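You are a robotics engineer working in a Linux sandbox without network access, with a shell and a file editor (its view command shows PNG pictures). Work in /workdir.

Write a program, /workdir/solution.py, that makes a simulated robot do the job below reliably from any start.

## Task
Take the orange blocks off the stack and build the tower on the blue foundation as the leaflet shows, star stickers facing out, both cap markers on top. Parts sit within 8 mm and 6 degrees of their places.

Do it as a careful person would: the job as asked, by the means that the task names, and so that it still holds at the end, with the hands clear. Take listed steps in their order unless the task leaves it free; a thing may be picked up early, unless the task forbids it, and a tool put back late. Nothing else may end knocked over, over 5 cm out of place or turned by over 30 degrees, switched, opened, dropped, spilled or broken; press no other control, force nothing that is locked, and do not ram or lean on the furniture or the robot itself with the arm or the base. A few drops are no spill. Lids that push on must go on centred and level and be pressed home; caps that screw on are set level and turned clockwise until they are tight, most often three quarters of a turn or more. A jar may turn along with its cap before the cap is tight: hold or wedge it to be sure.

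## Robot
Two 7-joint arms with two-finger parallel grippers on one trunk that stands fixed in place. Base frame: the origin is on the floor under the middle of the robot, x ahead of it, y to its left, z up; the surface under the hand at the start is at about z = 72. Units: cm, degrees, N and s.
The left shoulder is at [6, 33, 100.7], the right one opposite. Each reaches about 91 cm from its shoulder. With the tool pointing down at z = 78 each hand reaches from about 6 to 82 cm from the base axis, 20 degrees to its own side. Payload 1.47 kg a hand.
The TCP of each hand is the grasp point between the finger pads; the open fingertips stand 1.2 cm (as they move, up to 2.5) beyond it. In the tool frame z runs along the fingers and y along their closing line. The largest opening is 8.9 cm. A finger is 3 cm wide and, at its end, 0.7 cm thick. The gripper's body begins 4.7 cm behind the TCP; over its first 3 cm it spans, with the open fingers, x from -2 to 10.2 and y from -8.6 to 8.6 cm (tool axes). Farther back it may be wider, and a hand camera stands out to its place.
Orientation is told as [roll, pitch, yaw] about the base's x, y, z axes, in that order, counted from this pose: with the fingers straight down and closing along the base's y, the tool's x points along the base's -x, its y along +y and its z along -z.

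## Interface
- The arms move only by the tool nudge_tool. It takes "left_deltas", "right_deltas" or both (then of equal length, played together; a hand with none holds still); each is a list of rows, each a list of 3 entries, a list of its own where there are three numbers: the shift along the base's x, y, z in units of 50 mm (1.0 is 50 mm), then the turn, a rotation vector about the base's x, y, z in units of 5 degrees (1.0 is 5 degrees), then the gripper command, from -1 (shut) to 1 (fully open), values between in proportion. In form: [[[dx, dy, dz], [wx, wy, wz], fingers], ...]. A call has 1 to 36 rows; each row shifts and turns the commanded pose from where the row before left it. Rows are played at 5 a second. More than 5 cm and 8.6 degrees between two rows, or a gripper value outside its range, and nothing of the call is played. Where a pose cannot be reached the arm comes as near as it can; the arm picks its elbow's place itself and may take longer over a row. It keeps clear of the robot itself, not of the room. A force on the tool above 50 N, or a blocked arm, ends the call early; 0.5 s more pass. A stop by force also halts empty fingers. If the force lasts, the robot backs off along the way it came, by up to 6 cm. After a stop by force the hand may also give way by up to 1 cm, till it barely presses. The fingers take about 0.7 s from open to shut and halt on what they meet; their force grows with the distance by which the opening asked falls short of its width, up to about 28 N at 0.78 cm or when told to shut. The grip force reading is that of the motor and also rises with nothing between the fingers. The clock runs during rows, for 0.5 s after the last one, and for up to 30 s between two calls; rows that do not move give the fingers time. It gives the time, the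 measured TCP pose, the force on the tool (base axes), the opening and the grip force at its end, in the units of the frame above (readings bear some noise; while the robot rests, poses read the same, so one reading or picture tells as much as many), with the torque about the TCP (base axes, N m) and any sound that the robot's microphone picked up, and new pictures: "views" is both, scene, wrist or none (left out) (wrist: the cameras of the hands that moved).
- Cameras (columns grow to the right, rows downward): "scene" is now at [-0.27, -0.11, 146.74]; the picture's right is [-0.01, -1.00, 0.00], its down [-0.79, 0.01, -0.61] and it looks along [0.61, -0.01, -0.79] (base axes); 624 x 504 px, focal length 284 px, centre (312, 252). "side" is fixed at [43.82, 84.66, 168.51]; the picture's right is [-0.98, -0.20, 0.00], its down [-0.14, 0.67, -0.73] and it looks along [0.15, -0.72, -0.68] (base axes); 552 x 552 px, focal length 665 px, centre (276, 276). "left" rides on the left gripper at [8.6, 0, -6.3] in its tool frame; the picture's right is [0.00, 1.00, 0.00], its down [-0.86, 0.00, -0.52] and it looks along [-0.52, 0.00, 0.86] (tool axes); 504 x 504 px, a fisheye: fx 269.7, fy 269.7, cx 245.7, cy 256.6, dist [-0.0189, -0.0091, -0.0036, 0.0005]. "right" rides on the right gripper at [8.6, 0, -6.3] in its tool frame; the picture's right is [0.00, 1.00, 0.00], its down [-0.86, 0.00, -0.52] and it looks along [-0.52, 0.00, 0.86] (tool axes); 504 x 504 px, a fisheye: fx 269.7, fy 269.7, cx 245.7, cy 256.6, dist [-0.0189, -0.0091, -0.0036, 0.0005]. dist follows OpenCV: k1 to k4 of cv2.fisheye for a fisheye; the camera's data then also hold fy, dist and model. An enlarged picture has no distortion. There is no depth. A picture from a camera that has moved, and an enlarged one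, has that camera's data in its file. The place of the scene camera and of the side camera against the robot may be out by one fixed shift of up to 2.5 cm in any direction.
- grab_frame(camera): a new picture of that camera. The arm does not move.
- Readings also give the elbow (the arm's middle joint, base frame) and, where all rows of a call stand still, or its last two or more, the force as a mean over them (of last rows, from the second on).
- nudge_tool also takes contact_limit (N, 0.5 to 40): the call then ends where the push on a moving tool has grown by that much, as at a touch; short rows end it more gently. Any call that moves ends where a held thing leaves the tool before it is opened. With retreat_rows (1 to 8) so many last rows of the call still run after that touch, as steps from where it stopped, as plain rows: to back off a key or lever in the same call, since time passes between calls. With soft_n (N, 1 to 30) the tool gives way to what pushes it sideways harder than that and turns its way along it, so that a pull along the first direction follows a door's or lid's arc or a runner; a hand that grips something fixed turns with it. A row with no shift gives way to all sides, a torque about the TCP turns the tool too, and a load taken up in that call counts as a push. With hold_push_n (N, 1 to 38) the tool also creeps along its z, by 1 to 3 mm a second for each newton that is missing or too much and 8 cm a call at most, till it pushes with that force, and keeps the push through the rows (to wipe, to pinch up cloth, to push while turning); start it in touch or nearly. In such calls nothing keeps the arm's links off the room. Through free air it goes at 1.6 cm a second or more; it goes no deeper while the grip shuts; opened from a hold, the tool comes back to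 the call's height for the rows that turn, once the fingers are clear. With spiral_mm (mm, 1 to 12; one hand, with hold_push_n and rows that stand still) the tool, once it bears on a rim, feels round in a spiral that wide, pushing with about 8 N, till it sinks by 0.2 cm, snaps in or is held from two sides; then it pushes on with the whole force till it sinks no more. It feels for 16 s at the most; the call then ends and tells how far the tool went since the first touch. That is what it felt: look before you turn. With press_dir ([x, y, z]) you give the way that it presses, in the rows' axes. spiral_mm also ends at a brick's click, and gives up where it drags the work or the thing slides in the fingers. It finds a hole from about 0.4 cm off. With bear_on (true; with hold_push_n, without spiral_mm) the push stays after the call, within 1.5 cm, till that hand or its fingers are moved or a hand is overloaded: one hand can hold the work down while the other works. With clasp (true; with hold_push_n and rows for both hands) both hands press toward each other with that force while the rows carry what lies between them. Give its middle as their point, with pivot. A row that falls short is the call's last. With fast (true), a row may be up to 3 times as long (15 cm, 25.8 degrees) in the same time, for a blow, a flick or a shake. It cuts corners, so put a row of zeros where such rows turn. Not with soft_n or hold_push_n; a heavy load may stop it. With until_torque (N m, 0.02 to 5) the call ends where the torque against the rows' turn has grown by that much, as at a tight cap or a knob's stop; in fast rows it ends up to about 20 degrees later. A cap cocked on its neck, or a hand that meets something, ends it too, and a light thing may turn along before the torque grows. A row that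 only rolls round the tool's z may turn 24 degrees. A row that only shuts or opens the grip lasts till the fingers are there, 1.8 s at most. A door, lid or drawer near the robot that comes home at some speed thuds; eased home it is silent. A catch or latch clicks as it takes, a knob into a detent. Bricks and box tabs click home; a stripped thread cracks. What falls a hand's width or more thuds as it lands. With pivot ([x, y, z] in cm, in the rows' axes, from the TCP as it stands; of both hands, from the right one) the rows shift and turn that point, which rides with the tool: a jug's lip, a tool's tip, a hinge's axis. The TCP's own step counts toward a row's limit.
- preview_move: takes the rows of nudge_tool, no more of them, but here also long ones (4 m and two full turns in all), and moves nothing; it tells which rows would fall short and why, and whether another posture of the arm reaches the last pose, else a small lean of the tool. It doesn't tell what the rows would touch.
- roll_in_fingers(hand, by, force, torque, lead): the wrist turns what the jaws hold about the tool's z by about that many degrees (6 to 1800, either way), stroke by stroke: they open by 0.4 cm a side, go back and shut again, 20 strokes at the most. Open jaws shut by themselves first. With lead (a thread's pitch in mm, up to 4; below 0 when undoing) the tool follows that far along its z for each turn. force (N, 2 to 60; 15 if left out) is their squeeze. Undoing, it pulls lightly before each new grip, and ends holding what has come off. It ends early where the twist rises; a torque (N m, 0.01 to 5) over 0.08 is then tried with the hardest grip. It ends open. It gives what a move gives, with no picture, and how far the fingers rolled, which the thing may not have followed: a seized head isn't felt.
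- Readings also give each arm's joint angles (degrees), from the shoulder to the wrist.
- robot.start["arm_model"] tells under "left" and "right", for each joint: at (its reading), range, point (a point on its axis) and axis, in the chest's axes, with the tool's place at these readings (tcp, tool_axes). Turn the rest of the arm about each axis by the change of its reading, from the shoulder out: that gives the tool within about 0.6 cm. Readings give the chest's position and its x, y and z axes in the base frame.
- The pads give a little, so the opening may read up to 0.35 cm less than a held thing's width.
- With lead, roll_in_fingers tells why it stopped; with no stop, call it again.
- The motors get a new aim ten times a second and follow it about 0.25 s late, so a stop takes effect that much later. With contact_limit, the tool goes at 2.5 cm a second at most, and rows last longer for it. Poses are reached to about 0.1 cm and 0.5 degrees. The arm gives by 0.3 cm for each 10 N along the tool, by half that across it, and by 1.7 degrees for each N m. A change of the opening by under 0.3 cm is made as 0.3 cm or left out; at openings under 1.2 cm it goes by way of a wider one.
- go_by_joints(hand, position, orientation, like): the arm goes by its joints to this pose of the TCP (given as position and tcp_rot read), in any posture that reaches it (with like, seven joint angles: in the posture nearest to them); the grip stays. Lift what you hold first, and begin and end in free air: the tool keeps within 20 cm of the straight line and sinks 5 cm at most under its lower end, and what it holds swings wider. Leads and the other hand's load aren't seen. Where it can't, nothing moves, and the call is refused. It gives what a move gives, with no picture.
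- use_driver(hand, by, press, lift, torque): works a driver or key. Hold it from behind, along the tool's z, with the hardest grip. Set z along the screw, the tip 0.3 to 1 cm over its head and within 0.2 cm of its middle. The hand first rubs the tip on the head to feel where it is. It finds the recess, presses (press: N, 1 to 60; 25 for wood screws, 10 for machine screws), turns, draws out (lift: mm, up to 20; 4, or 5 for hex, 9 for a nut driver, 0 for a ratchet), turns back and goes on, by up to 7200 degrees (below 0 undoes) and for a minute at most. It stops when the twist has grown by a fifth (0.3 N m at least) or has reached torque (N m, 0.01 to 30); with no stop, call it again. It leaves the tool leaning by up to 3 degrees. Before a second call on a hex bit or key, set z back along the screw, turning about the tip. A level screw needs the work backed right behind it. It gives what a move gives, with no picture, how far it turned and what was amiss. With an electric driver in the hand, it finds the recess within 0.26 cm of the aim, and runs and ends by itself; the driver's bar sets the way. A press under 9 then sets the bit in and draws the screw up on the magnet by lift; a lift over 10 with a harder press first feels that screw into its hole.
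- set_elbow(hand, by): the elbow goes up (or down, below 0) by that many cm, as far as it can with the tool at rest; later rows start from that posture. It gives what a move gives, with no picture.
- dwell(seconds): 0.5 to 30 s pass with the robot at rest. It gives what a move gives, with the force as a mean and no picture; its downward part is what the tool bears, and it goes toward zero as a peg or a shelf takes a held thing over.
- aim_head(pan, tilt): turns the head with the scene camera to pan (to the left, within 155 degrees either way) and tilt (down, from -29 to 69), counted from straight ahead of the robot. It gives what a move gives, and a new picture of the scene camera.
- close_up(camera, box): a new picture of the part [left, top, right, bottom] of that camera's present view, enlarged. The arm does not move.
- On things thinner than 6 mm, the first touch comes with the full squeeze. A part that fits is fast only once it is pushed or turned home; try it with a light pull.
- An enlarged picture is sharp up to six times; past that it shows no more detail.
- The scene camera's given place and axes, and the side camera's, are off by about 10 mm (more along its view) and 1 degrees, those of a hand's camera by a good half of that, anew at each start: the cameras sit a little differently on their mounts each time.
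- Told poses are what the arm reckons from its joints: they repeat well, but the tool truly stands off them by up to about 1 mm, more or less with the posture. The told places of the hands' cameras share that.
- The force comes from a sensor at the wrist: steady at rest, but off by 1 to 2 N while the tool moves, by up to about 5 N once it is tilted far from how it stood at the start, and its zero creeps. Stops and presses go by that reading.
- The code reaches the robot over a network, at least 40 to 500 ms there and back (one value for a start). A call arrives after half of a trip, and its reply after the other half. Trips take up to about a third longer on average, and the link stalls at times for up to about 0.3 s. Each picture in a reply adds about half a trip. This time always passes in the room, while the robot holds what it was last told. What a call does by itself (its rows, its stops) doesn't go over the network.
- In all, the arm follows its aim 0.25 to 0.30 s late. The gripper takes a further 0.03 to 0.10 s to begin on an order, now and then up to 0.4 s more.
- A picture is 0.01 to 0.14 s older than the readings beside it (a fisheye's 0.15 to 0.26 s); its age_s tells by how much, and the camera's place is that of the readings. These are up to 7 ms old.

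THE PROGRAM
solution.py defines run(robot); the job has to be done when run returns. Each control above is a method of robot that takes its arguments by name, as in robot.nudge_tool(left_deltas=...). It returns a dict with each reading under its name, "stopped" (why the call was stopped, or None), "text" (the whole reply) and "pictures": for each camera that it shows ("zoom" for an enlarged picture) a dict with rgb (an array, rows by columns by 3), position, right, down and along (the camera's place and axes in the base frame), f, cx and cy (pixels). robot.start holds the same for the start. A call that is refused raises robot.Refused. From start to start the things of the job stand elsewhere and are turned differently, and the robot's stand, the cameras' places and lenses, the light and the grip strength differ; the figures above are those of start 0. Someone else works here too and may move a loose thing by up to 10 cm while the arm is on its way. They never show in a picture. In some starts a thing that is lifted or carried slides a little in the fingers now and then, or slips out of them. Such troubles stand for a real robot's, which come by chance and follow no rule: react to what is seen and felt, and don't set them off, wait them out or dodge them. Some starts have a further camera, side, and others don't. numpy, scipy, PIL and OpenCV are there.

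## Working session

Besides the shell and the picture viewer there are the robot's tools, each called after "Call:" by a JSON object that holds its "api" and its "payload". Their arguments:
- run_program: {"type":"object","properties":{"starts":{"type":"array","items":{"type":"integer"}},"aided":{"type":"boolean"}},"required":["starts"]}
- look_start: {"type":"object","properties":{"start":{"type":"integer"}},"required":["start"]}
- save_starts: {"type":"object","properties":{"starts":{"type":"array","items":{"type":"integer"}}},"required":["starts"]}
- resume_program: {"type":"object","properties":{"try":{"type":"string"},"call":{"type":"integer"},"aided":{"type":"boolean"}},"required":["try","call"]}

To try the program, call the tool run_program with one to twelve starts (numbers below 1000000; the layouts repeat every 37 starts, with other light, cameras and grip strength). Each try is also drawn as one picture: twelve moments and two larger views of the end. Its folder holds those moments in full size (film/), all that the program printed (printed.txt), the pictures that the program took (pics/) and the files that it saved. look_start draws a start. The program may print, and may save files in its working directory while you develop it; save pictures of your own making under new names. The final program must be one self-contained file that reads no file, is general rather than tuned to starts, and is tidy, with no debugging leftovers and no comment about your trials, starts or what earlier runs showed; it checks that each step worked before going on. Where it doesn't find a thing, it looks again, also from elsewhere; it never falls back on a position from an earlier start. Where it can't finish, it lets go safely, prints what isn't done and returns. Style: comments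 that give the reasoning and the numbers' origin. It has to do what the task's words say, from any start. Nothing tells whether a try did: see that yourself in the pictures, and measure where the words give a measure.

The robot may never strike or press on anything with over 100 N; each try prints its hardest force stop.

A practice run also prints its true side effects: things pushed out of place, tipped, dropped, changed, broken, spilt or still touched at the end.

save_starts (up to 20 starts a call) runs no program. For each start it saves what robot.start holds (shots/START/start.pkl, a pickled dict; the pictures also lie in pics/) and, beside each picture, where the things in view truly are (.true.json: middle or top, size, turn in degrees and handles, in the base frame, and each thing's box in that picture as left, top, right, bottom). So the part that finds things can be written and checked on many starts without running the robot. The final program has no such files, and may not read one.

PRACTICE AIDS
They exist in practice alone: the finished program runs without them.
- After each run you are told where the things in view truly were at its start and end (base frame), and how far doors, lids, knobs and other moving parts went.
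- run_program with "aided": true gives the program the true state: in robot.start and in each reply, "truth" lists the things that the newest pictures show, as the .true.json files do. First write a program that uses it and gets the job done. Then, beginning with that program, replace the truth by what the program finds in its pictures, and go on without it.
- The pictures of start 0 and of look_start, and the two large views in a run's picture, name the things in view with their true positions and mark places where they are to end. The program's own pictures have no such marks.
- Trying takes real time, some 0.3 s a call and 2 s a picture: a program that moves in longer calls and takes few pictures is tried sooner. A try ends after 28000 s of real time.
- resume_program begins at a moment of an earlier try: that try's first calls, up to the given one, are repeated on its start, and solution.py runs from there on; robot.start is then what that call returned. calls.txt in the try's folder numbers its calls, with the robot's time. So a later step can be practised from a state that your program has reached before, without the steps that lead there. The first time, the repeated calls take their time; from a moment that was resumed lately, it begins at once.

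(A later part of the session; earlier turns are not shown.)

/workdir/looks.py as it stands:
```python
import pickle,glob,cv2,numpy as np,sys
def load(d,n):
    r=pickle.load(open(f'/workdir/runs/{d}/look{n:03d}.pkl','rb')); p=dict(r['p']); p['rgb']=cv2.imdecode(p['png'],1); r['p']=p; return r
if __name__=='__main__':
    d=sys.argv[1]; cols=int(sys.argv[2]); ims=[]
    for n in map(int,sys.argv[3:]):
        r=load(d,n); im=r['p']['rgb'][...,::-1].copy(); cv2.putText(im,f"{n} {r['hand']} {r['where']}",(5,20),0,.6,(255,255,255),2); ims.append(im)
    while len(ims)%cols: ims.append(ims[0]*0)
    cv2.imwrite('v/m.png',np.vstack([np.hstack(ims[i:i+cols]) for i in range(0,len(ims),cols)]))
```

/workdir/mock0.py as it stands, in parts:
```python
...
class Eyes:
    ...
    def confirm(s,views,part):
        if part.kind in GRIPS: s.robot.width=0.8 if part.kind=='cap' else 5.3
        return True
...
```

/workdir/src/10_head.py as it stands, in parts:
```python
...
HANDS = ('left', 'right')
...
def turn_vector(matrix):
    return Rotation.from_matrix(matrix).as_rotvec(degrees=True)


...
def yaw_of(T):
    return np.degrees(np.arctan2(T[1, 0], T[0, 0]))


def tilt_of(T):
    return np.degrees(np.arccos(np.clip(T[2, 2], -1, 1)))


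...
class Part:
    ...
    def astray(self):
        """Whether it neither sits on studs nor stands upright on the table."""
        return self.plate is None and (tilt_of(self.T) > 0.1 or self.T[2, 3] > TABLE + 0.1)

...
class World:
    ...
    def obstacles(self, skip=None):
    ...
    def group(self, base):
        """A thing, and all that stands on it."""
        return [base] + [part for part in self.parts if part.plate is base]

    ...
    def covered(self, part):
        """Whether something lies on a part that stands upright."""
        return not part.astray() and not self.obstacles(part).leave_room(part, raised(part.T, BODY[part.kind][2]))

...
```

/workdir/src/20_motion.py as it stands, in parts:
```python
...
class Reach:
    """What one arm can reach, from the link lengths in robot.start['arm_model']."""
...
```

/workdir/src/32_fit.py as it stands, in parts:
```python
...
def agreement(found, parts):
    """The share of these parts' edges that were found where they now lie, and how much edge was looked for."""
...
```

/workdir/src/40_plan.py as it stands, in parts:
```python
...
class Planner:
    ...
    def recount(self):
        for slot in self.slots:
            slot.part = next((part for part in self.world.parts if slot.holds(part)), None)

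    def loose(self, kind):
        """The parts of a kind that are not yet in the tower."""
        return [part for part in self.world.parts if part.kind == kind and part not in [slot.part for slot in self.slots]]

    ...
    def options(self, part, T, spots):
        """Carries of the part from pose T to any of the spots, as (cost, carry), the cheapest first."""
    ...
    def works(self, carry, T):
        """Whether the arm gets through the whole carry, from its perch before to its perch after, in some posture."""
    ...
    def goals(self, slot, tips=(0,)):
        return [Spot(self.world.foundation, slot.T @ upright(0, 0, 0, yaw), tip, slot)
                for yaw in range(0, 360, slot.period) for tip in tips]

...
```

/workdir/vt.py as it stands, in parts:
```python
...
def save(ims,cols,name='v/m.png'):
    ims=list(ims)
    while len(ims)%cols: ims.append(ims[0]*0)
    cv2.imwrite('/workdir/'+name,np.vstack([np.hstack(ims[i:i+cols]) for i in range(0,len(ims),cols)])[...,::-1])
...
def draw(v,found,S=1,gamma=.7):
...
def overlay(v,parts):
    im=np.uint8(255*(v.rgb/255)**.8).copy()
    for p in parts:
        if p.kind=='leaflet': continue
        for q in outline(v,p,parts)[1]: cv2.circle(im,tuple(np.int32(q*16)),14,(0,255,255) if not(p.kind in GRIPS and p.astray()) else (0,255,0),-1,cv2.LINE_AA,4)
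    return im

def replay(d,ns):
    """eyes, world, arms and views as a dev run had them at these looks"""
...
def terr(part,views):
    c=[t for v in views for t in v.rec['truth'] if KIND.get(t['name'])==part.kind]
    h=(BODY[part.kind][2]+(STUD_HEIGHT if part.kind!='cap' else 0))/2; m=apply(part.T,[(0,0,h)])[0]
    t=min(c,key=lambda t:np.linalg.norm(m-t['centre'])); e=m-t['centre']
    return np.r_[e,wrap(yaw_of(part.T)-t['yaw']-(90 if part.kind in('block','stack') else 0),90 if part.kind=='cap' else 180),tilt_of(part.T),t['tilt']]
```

```bash
cd /workdir && cut -c1-150 runs/016_start84/out.txt | head -75
```

```text
   [10] review, missing [] 9.2s
       foundation [ 52.1 -32.   72. ] err -0.03 0.02 -0.05 yaw 0.5 tilt 0/0 on None 
t=39 call 22 next: right block [42.8 23.9 85.2] lean 0 w 5.3 tip 0 -> step 2, block 4 4.0s
   [12] confirm block ok err -0.02 -0.02 0.05 yaw -0.1 tilt 0/0 0.53/39 grp 0.75 1.4s
   [14] confirm foundation FAILED err -0.00 -0.13 -0.05 yaw -0.2 tilt 0/0 0.90/143 grp 0.90 0.9s
Looking again, as the foundation is not where it was.
   [24] review, missing [] 18.3s
       foundation [ 48.9 -41.1  72. ] err -0.10 -0.00 -0.05 yaw -0.3 tilt 0/0 on None 
       block [ 58.8 -30.4  75.1] err -0.13 -0.10 0.09 yaw -0.3 tilt 18/18 on None astray
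t=132 call 59 next: right block [ 58.8 -30.4  75.1] lean 0 w 5.3 tip 0 -> step 2, block 4 25.8s
   [26] confirm block ok err 0.07 0.09 0.20 yaw -0.4 tilt 18/18 0.76/159 grp 0.76 0.9s
   [28] confirm foundation ok err -0.02 0.24 -0.05 yaw -0.2 tilt 0/0 0.86/140 grp 0.86 0.8s
   [28] grip ok err 0.16 0.11 0.13 yaw -0.4 tilt 0/0 0.85/118 grp 0.85 gap 5.24 0.5s
      touch 0.99 above goal; stopped in row 16 (right hand): the force on the tool change
   [30] confirm block ok err 0.03 0.01 0.05 yaw -0.3 tilt 0/0 0.77/148 grp 0.79 1.0s
t=190 call 75 next: right cap [ 64.9 -64.9  72. ] lean 0 w 0.8 tip 0.0 -> ('rest', array([ 65.7, -19.1,  72. ]), 0) 1.7s
   [32] confirm cap ok err 0.03 0.10 0.00 yaw 0.3 tilt 0/0 0.57/82 grp 0.57 1.0s
   [34] grip ok err -0.01 -0.09 0.32 yaw -0.1 tilt 1/0 0.75/80 grp 0.75 gap 0.8 0.5s
      touch 1.12 above goal; stopped in row 13 (right hand): the force on the tool change
   [36] confirm cap ok err 0.02 -0.01 0.00 yaw 1.6 tilt 0/0 0.70/111 grp 0.70 0.8s
t=226 call 92 next: right block [42.9 34.1 85.2] lean 30 w 5.3 tip 0 -> step 2, block 3 0.4s
   [38] confirm block ok err 0.18 -0.08 0.05 yaw 0.2 tilt 0/0 0.87/74 grp 0.90 1.1s
   [40] confirm foundation ok err 0.04 -0.06 -0.05 yaw -0.4 tilt 0/0 0.87/157 grp 0.88 0.8s
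   [40] grip ok err 0.11 -0.07 0.07 yaw 0.6 tilt 0/0 0.96/92 grp 0.96 gap 5.28 0.5s
      touch 0.91 above goal; stopped in row 17 (right hand): the force on the tool change
   [42] confirm block ok err 0.11 0.00 0.05 yaw 0.6 tilt 0/0 0.94/102 grp 0.90 0.9s
t=266 call 110 next: left block [63.4 24.6 85.2] lean 30 w 5.3 tip 0 -> step 2, block 2 0.4s
   [44] confirm block ok err -0.28 -0.03 0.05 yaw 0.5 tilt 0/0 0.89/61 grp 0.74 1.1s
Looking again, as a block slipped out of the left hand.
   [54] review, missing [] 20.7s
       foundation [ 49.  -41.1  72. ] err -0.04 0.04 -0.05 yaw -0.4 tilt 0/0 on None 
       block [62.6 29.5 90.5] err -0.23 -1.33 -1.16 yaw 1.6 tilt 91/0 BIG on None astray
t=321 call 143 next: left block [62.6 29.5 90.5] lean 40 w 5.3 tip 0.0 -> ('rest', array([58.7, -5.2, 72. ]), 0) 1.1s
   [56] confirm block ok err -0.08 -1.19 -1.36 yaw 2.5 tilt 91/0 BIG 0.72/30 grp 0.72 1.0s
Looking again, as the grip on a block failed.
   [66] review, missing [] 21.1s
       foundation [ 49.  -41.1  72. ] err -0.04 0.04 -0.05 yaw -0.4 tilt 0/0 on None 
       block [62.6 29.5 90.5] err -0.18 -1.31 -1.28 yaw 1.9 tilt 92/0 BIG on None astray
t=400 call 175 next: right block [62.6 29.5 90.5] lean 50 w 5.3 tip 0.0 -> ('rest', array([58.7, -5.2, 72. ]), 0) 1.2s
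   [68] confirm block ok err 0.14 -1.44 -1.19 yaw 1.4 tilt 91/0 BIG 0.69/58 grp 0.69 1.4s
Looking again, as the grip on a block failed.
   [78] review, missing [] 24.2s
       block [62.9 34.7 75. ] err -0.48 -0.18 0.05 yaw 0.1 tilt 0/0 BIG on stack 
       foundation [ 49. -41.  72.] err -0.05 0.07 -0.05 yaw -0.4 tilt 0/0 on None 
       block [62.5 29.5 90.5] err -0.21 -1.30 -1.28 yaw 1.9 tilt 92/0 BIG on None astray
t=481 call 207 next: left block [62.5 29.5 90.5] lean 50 w 5.3 tip 0.0 -> ('rest', array([58.6, -5.2, 72. ]), 0) 1.2s
   [80] confirm block ok err -0.04 -1.23 -1.30 yaw 2.7 tilt 91/0 BIG 0.77/28 grp 0.77 1.1s
Looking again, as the grip on a block failed.
   [90] review, missing [] 25.0s
       block [62.9 34.7 75. ] err -0.48 -0.17 0.05 yaw 0.1 tilt 0/0 BIG on stack 
       foundation [ 49. -41.  72.] err -0.05 0.05 -0.05 yaw -0.4 tilt 0/0 on None 
       block [62.5 29.5 90.5] err -0.25 -1.29 -1.28 yaw 1.9 tilt 93/0 BIG on None astray
t=564 call 239 next: right block [62.5 29.5 90.5] lean 50 w 5.3 tip 0.0 -> ('rest', array([58.6, -5.2, 72. ]), 0) 1.6s
   [92] confirm block ok err 0.14 -1.42 -1.17 yaw 1.7 tilt 91/0 BIG 0.72/58 grp 0.72 1.3s
Looking again, as the grip on a block failed.
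   [102] review, missing [] 26.1s
       foundation [ 49. -41.  72.] err -0.05 0.09 -0.05 yaw -0.5 tilt 0/0 on None 
       block [62.6 29.6 90.5] err -0.21 -1.28 -1.25 yaw 1.9 tilt 93/0 BIG on None astray
t=649 call 271 next: left block [62.6 29.6 90.5] lean 50 w 5.3 tip 0.0 -> ('rest', array([58.6, -5.2, 72. ]), 0) 1.5s
   [104] confirm block ok err -0.01 -1.23 -1.26 yaw 2.9 tilt 92/0 BIG 0.75/28 grp 0.75 1.2s
Looking again, as the grip on a block failed.
   [114] review, missing [] 26.5s
       block [62.9 34.7 75. ] err -0.49 -0.17 0.05 yaw -0.0 tilt 0/0 BIG on stack 
       foundation [ 48.9 -41.   72. ] err -0.06 0.09 -0.05 yaw -0.4 tilt 0/0 on None 
       block [62.5 29.5 90.5] err -0.25 -1.29 -1.25 yaw 1.8 tilt 93/0 BIG on None astray
t=731 call 303 next: right block [62.5 29.5 90.5] lean 60 w 5.3 tip 0.0 -> ('rest', array([51.6, -5.2, 72. ]), 0) 2.0s
   [116] confirm block ok err 0.12 -1.40 -1.17 yaw 1.1 tilt 91/0 BIG 0.64/69 grp 0.64 1.2s
Looking again, as the grip on a block failed.
   [126] review, missing [] 26.1s
       foundation [ 48.9 -41.   72. ] err -0.06 0.06 -0.05 yaw -0.5 tilt 0/0 on None 
       block [62.6 29.5 90.5] err -0.20 -1.30 -1.25 yaw 1.8 tilt 92/0 BIG on None astray
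t=818 call 335 next: left block [62.6 29.5 90.5] lean 60 w 5.3 tip 0.0 -> ('rest', array([58.6, -5.2, 72. ]), 0) 2.1s
   [128] confirm block ok err 0.01 -1.12 -1.10 yaw 2.4 tilt 90/0 BIG 0.67/41 grp 0.67 1.2s
Looking again, as the grip on a block failed.
   [138] review, missing [] 26.1s
```

```bash
cd /workdir && cut -c1-150 runs/016_start79/out.txt | head -48 | tail -46; python3 - <<'EOF'
from vt import *
r=load('016_start79',57)
for k,T,s in r['parts']: print(k,T[:3,3],round(tilt_of(T)))
for n in (57,62):
  for t in load('016_start79',n)['truth']:
    if 'block' in t['name']: print(n,t['name'],t['centre'],t['yaw'],t['tilt'])
EOF
```

```text
t=38 call 22 next: right block [50.  37.6 85.2] lean 50 w 5.3 tip 0 -> step 2, block 1 3.7s
   [12] confirm block ok err 0.17 -0.05 0.05 yaw -0.2 tilt 0/0 0.82/40 grp 0.76 1.0s
   [14] confirm foundation ok err -0.40 0.62 -0.05 yaw 0.7 tilt 0/0 BIG 0.87/105 grp 0.87 0.8s
   [14] grip ok err -0.20 -0.11 0.07 yaw -0.0 tilt 0/0 0.94/80 grp 0.94 gap 5.28 0.5s
      touch 3.4 above goal; stopped in row 9 (right hand): the force on the tool changed
   [16] confirm foundation ok err -0.44 0.77 -0.05 yaw 0.7 tilt 0/0 BIG 0.86/102 grp 0.86 0.6s
   [16] grip ok err -0.12 -0.14 0.04 yaw -0.3 tilt 0/0 0.94/81 grp 0.94 gap 5.28 0.5s
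      touch 3.34 above goal; stopped in row 8 (right hand): the force on the tool changed
   [18] confirm foundation ok err -0.45 0.81 -0.05 yaw 0.8 tilt 0/0 BIG 0.85/102 grp 0.85 0.7s
   [18] grip ok err -0.08 -0.20 0.08 yaw -0.3 tilt 0/1 0.98/80 grp 0.98 gap 5.28 0.5s
      touch 3.24 above goal; stopped in row 8 (right hand): the force on the tool changed
   [20] confirm foundation ok err -0.43 0.83 -0.05 yaw 0.8 tilt 0/0 BIG 0.85/102 grp 0.85 0.7s
   [20] grip ok err -0.12 -0.14 -0.01 yaw -0.3 tilt 0/1 0.96/80 grp 0.96 gap 5.28 0.5s
      touch 3.31 above goal; stopped in row 9 (right hand): the force on the tool changed
   [22] confirm foundation ok err -0.44 0.85 -0.05 yaw 0.8 tilt 0/0 BIG 0.86/99 grp 0.86 0.6s
   [22] grip ok err -0.11 -0.14 0.06 yaw -0.1 tilt 0/1 0.98/79 grp 0.98 gap 5.28 0.5s
      touch 3.21 above goal; stopped in row 9 (right hand): the force on the tool changed
   [24] confirm foundation ok err -0.43 0.83 -0.05 yaw 0.8 tilt 0/0 BIG 0.85/98 grp 0.85 0.7s
   [24] grip ok err -0.14 -0.19 -0.02 yaw -0.4 tilt 0/1 0.98/78 grp 0.98 gap 5.28 0.5s
      touch 3.3 above goal; stopped in row 9 (right hand): the force on the tool changed
Looking again, as the block does not sit down.
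   [26] confirm stack ok err -0.10 -0.31 -0.05 yaw -0.7 tilt 0/0 0.50/32 grp 0.74 1.1s
   [26] grip ok err 0.10 -0.20 -0.02 yaw 0.0 tilt 0/1 0.83/41 grp 0.83 gap 5.28 0.6s
      touch 0.78 above goal; stopped in row 17 (right hand): the force on the tool change
   [28] confirm block ok err 0.11 -0.20 0.05 yaw -0.3 tilt 0/0 0.82/40 grp 0.83 0.9s
   [38] review, missing [] 14.0s
       foundation [ 73.6 -11.5  72. ] err -0.21 0.11 -0.05 yaw 0.5 tilt 0/0 on None 
t=188 call 94 next: right block [50.1 37.6 85.2] lean 50 w 5.3 tip 0 -> step 2, block 1 2.2s
   [40] confirm block ok err 0.14 -0.27 0.05 yaw -0.2 tilt 0/0 0.82/40 grp 0.80 0.7s
   [42] confirm foundation ok err -0.40 0.61 -0.05 yaw 0.7 tilt 0/0 BIG 0.86/105 grp 0.86 0.7s
   [42] grip ok err -0.18 -0.14 0.04 yaw 0.2 tilt 0/0 0.92/83 grp 0.92 gap 5.28 0.4s
      touch 3.34 above goal; stopped in row 9 (right hand): the force on the tool changed
   [44] confirm foundation ok err -0.39 0.69 -0.05 yaw 0.8 tilt 0/0 BIG 0.85/102 grp 0.85 0.6s
   [44] grip ok err -0.12 -0.14 0.03 yaw -0.4 tilt 0/1 0.95/82 grp 0.95 gap 5.28 0.4s
      touch 3.29 above goal; stopped in row 8 (right hand): the force on the tool changed
   [46] confirm foundation ok err -0.39 0.72 -0.05 yaw 0.7 tilt 0/0 BIG 0.87/101 grp 0.87 0.6s
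   [46] grip ok err -0.09 -0.12 0.05 yaw -0.4 tilt 0/1 0.95/83 grp 0.95 gap 5.28 0.4s
      touch 0.8 above goal; stopped in row 14 (right hand): the force on the tool change
   [48] confirm block ok err -0.18 -0.27 0.05 yaw -0.5 tilt 0/0 0.99/110 grp 0.88 0.9s
t=251 call 121 next: left block [70.8 37.6 85.2] lean 50 w 5.3 tip 0 -> step 2, block 2 0.4s
   [50] confirm block ok err -0.08 -0.08 0.05 yaw -0.2 tilt 0/0 0.89/56 grp 0.85 0.8s
   [52] confirm foundation ok err -0.41 0.02 -0.05 yaw 0.9 tilt 0/0 0.64/89 grp 0.74 0.7s
   [52] grip ok err -0.13 -0.04 0.06 yaw 0.2 tilt 0/0 0.89/70 grp 0.89 gap 5.25 0.5s
      touch 0.86 above goal; stopped in row 16 (left hand): the force on the tool changed
   [54] confirm block ok err -0.18 0.26 0.05 yaw 0.9 tilt 0/0 0.89/91 grp 0.82 0.9s
t=292 call 139 next: left block [70.5 47.9 85.2] lean 20 w 5.3 tip 0 -> step 2, block 3 0.3s
stack [60.04 37.67 72.  ] 0
block [50.03 27.54 75.  ] 0
block [49.77 37.45 75.  ] 0
block [49.73 48.12 75.  ] 0
block [70.71 27.84 75.  ] 0
block [70.34 37.8  75.  ] 0
block [70.21 48.1  75.  ] 0
block [49.7  48.13 85.2 ] 0
block [ 78.42 -10.34  75.  ] 0
block [71.37 32.41 90.87] 0
foundation [ 73.41 -11.34  72.  ] 0
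cap [ 69.73 -49.1   72.  ] 0
cap [ 55.09 -40.1   72.  ] 0
leaflet [ 93.67 -53.07  72.  ] 0
block [88.64 -8.46 75.  ] 0
57 practice block [88.8, -8.7, 81.3] -169.0 0
57 practice block [78.6, -10.6, 81.3] -170.0 0
57 practice block [50.0, 47.9, 91.5] -89.0 0
57 practice block [71.0, 37.5, 91.5] -89.0 0
57 practice block [50.1, 37.5, 81.3] -89.0 0
57 practice block [70.9, 37.6, 81.3] -89.0 0
57 practice block [50.0, 47.8, 81.3] -89.0 0
57 practice block [70.6, 48.1, 81.3] -89.0 0
57 starred practice block [50.2, 27.2, 81.3] -89.0 0
57 starred practice block [70.8, 27.3, 81.3] -90.0 0
62 practice block [88.8, -8.7, 81.3] -169.0 0
62 practice block [78.6, -10.6, 81.3] -170.0 0
62 practice block [50.0, 47.9, 91.5] -89.0 0
62 practice block [71.0, 37.5, 91.5] -89.0 0
62 practice block [50.1, 37.5, 81.3] -89.0 0
62 practice block [70.9, 37.6, 81.3] -89.0 0
62 practice block [50.0, 47.8, 81.3] -89.0 0
62 practice block [70.6, 48.1, 81.3] -89.0 0
62 starred practice block [50.2, 27.2, 81.3] -89.0 0
62 starred practice block [70.8, 27.3, 81.3] -90.0 0
```

```bash
cd /workdir && cat > t21.py <<'EOF'
from vt import *
d=sys.argv[1]; n=int(sys.argv[2])
E,w,views=replay(d,(n,n+1)); p=w.foundation
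print('before',terr(p,views), 'mounts',[np.r_[c.mount[:3,3],turn_vector(c.mount[:3,:3])] for c in E.cameras.values()]); b=[overlay(v,[q for q in w.parts]) for v in views]
print(E.confirm(views,w.foundation),E.merits,terr(p,views))
f=lambda im:cv2.resize(im,(756,756),interpolation=cv2.INTER_AREA)
save([f(b[0]),f(draw(views[0],E.last,2))],2)
EOF
python3 t21.py 016_start79 13
```

```text
before [-0.22  0.05 -0.05  0.48  0.    0.  ] mounts [array([ 0.11,  0.54, -0.4 , -0.29, -0.09, -0.29]), array([-0.1 , -0.12, -0.69, -0.29,  0.25, -0.08])]
True [np.float64(0.9354141788327718), np.float64(0.8300579848170632)] [-0.41  0.63 -0.05  0.67  0.    0.  ]
```

View /workdir/v/m.png

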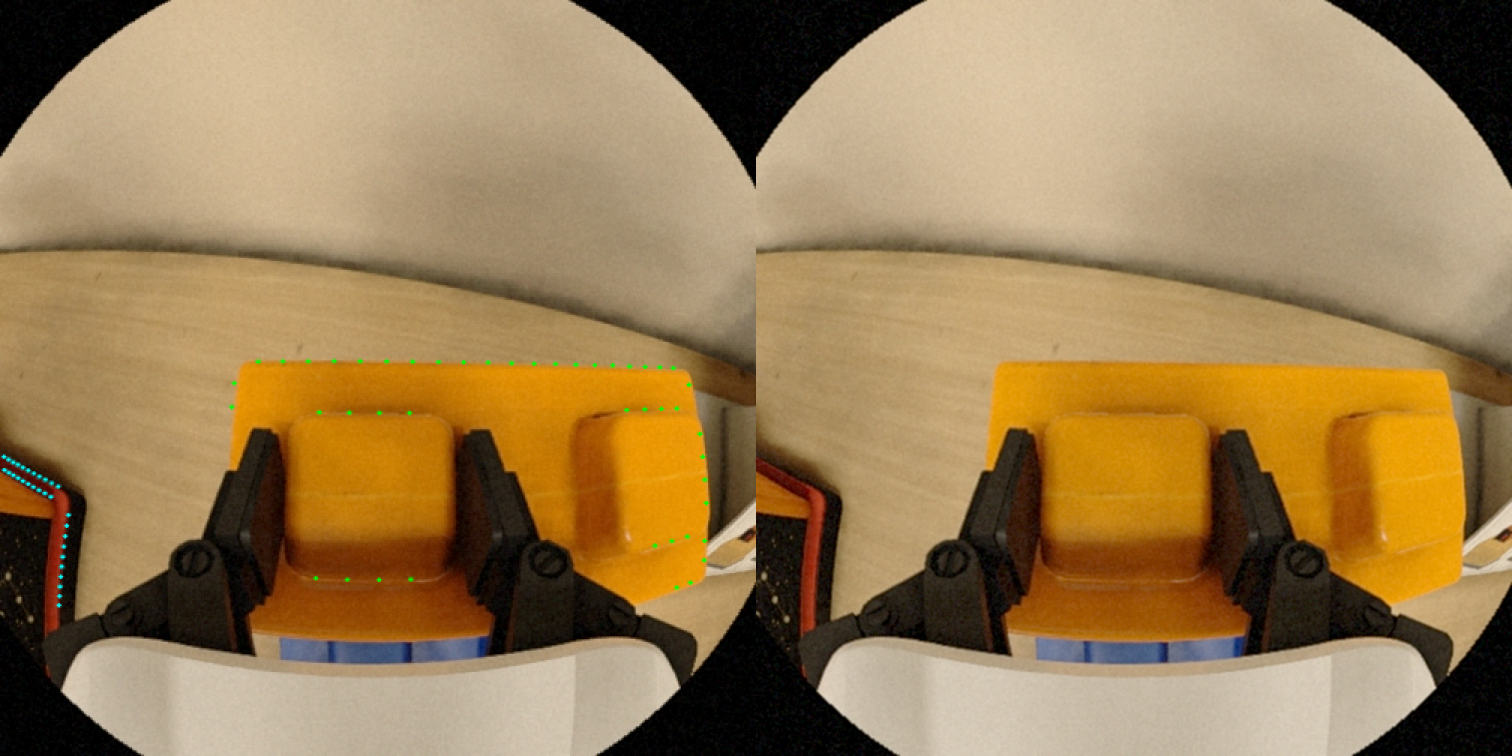

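```bash
cd /workdir && grep -B3 -A8 "Looking" runs/016_start78/out.txt | cut -c1-150; cat > t22.py <<'EOF'
from vt import *
def start_of(d):
    return pickle.load(open(f"/workdir/shots/{int(d.split('start')[1])%37}/start.pkl",'rb'))
E,w,views=replay('016_start77',(118,))
P=Planner(w,{h:Reach(start_of('016_start77'),h) for h in HANDS}); P.recount()
print([bool(s.part) for s in P.slots])
for q in w.parts:
    if q.kind in('cap','leaflet'): print(q.kind,q.T[:3,3],yaw_of(q.T),q.astray(),q.kind=='cap' and w.covered(q))
print(w.obstacles().walls)
for q in P.loose('cap'):
    for s in P.slots[-2:]:
        o=P.options(q,q.T,P.goals(s)); print(len(o),[ (round(c,1),k.hand,k.grip['lean'],P.works(k,q.T)) for c,k in o[:8]])
EOF
python3 t22.py; python3 - <<'EOF'
import json
L=[json.loads(l) for l in open('/workdir/runs/016_start84/log.jsonl')]
for r in L[22:42]:
    q=r['reply']; print(r['n'],r['call'],q.get('t'),q.get('right_position'),[t[1] for t in q['truth'] if t[0].startswith('found')])
EOF
```

```text
t=293 call 109 next: left block [74.9 20.  75. ] lean 30 w 5.3 tip 0 -> step 3, block 2 0.5s
   [42] confirm block ok err -0.10 0.22 0.05 yaw -0.1 tilt 0/0 0.92/49 grp 0.85 0.9s
   [44] confirm foundation FAILED err -0.12 -0.22 -0.05 yaw 0.5 tilt 0/0 0.21/102 grp 0.38 1.0s
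Looking again, as the foundation is not where it was.
   [46] confirm stack ok err -0.12 0.04 -0.05 yaw -0.2 tilt 0/0 0.79/76 grp 0.82 0.8s
   [46] grip ok err 0.03 0.14 0.09 yaw -0.1 tilt 1/1 0.93/42 grp 0.93 gap 5.28 0.7s
      touch 0.98 above goal; stopped in row 13 (left hand): the force on the tool changed
   [48] confirm block ok err -0.07 0.28 0.05 yaw -0.2 tilt 0/0 0.90/49 grp 0.85 1.2s
   [58] review, missing [] 17.7s
       foundation [ 56.  -22.2  72. ] err -0.12 0.13 -0.05 yaw 0.4 tilt 0/0 on None 
t=402 call 156 next: left block [74.8 20.1 75. ] lean 40 w 5.3 tip 0 -> step 3, block 2 0.3s
   [60] confirm block ok err -0.09 0.29 0.05 yaw 0.0 tilt 0/0 0.94/50 grp 0.85 1.0s
[True, True, True, True, True, True, True, True, True, True, False, False]
cap [ 51.31 -51.9   72.  ] 111.76547861938461 False False
leaflet [ 78.94 -51.35  72.  ] 0.4456652287318977 False False
cap [ 51.39 -51.92  72.  ] -67.59982736796583 False False
(np.float64(90.74930697198516), np.float64(-74.42842386203509))
0 []
0 []
0 []
0 []
23 go_by_joints 63.2 [35.36, 19.66, 107.47] [[52.1, -32.0, 74.8]]
24 nudge_tool 64.9 [37.7, 23.72, 104.55] [[52.1, -32.0, 74.8]]
25 grab_frame None None [[52.1, -32.0, 74.8]]
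26 grab_frame None None [[52.1, -32.0, 74.8]]
27 nudge_tool 70.8 [37.77, 23.68, 97.94] [[52.1, -32.0, 74.8]]
28 nudge_tool 72.7 [37.78, 23.67, 97.84] [[52.1, -32.0, 74.8]]
29 nudge_tool 74.3 [37.75, 23.66, 101.53] [[52.1, -32.0, 74.8]]
30 nudge_tool 75.9 [36.17, 22.02, 101.54] [[52.1, -32.0, 74.8]]
31 nudge_tool 82.8 [46.6, -5.15, 91.85] [[52.1, -32.0, 74.8]]
32 nudge_tool 88.2 [61.9, -45.02, 91.96] [[49.0, -41.1, 74.8]]
33 grab_frame None None [[49.0, -41.1, 74.8]]
34 grab_frame None None [[49.0, -41.1, 74.8]]
35 nudge_tool 94.4 [53.26, -22.41, 91.84] [[49.0, -41.1, 74.8]]
36 nudge_tool 96.7 [53.27, -22.39, 107.43] [[49.0, -41.1, 74.8]]
37 go_by_joints 100.1 [33.99, -43.95, 126.03] [[49.0, -41.1, 74.8]]
38 go_by_joints 100.9 [34.0, -43.96, 126.03] [[49.0, -41.1, 74.8]]
39 grab_frame None None [[49.0, -41.1, 74.8]]
40 go_by_joints 106.0 [34.01, -43.96, 126.03] [[49.0, -41.1, 74.8]]
41 grab_frame None None [[49.0, -41.1, 74.8]]
42 go_by_joints 109.6 [34.01, -43.95, 126.03] [[49.0, -41.1, 74.8]]
```

```bash
cd /workdir && cat > t21.py <<'EOF'
from vt import *
d=sys.argv[1]; n=int(sys.argv[2])
E,w,views=replay(d,(n,n+1)); p=w.foundation
print('before',terr(p,views)); b=[overlay(v,[q for q in w.parts]) for v in views]
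print(E.confirm(views,w.foundation),E.merits,terr(p,views))
for v in views: print([np.round(agreement([f for f in E.last if f[0] is v],[q]),2).tolist() for q in w.group(p)])
f=lambda im:cv2.resize(im,(756,756),interpolation=cv2.INTER_AREA)
save([f(b[0]),f(b[1])],2)
EOF
python3 t21.py 016_start78 43; grep -h "confirm" runs/016_*/out.txt | awk '{print $(NF-1)}' | sort -n | head -30 | tr '\n' ' '
```

```text
before [-0.03  0.03 -0.05  0.25  0.    0.  ]
False [np.float64(0.2918850162246245), np.float64(0.033790151187813866)] [-0.12 -0.22 -0.05  0.53  0.    0.  ]
[[0.16, 41.0], [0.43, 14.6], [0.0, 0.0], [0.0, 0.0], [0.0, 0.0], [0.68, 2.82]]
[[0.25, 61.0], [0.73, 32.99], [0.49, 51.0], [0.23, 19.3], [0.27, 17.9], [0.48, 21.0]]
0.38 0.39 0.42 0.45 0.46 0.47 0.47 0.48 0.49 0.52 0.54 0.54 0.55 0.55 0.56 0.56 0.56 0.56 0.57 0.57 0.57 0.57 0.57 0.57 0.58 0.58 0.58 0.58 0.59 0.59 
```

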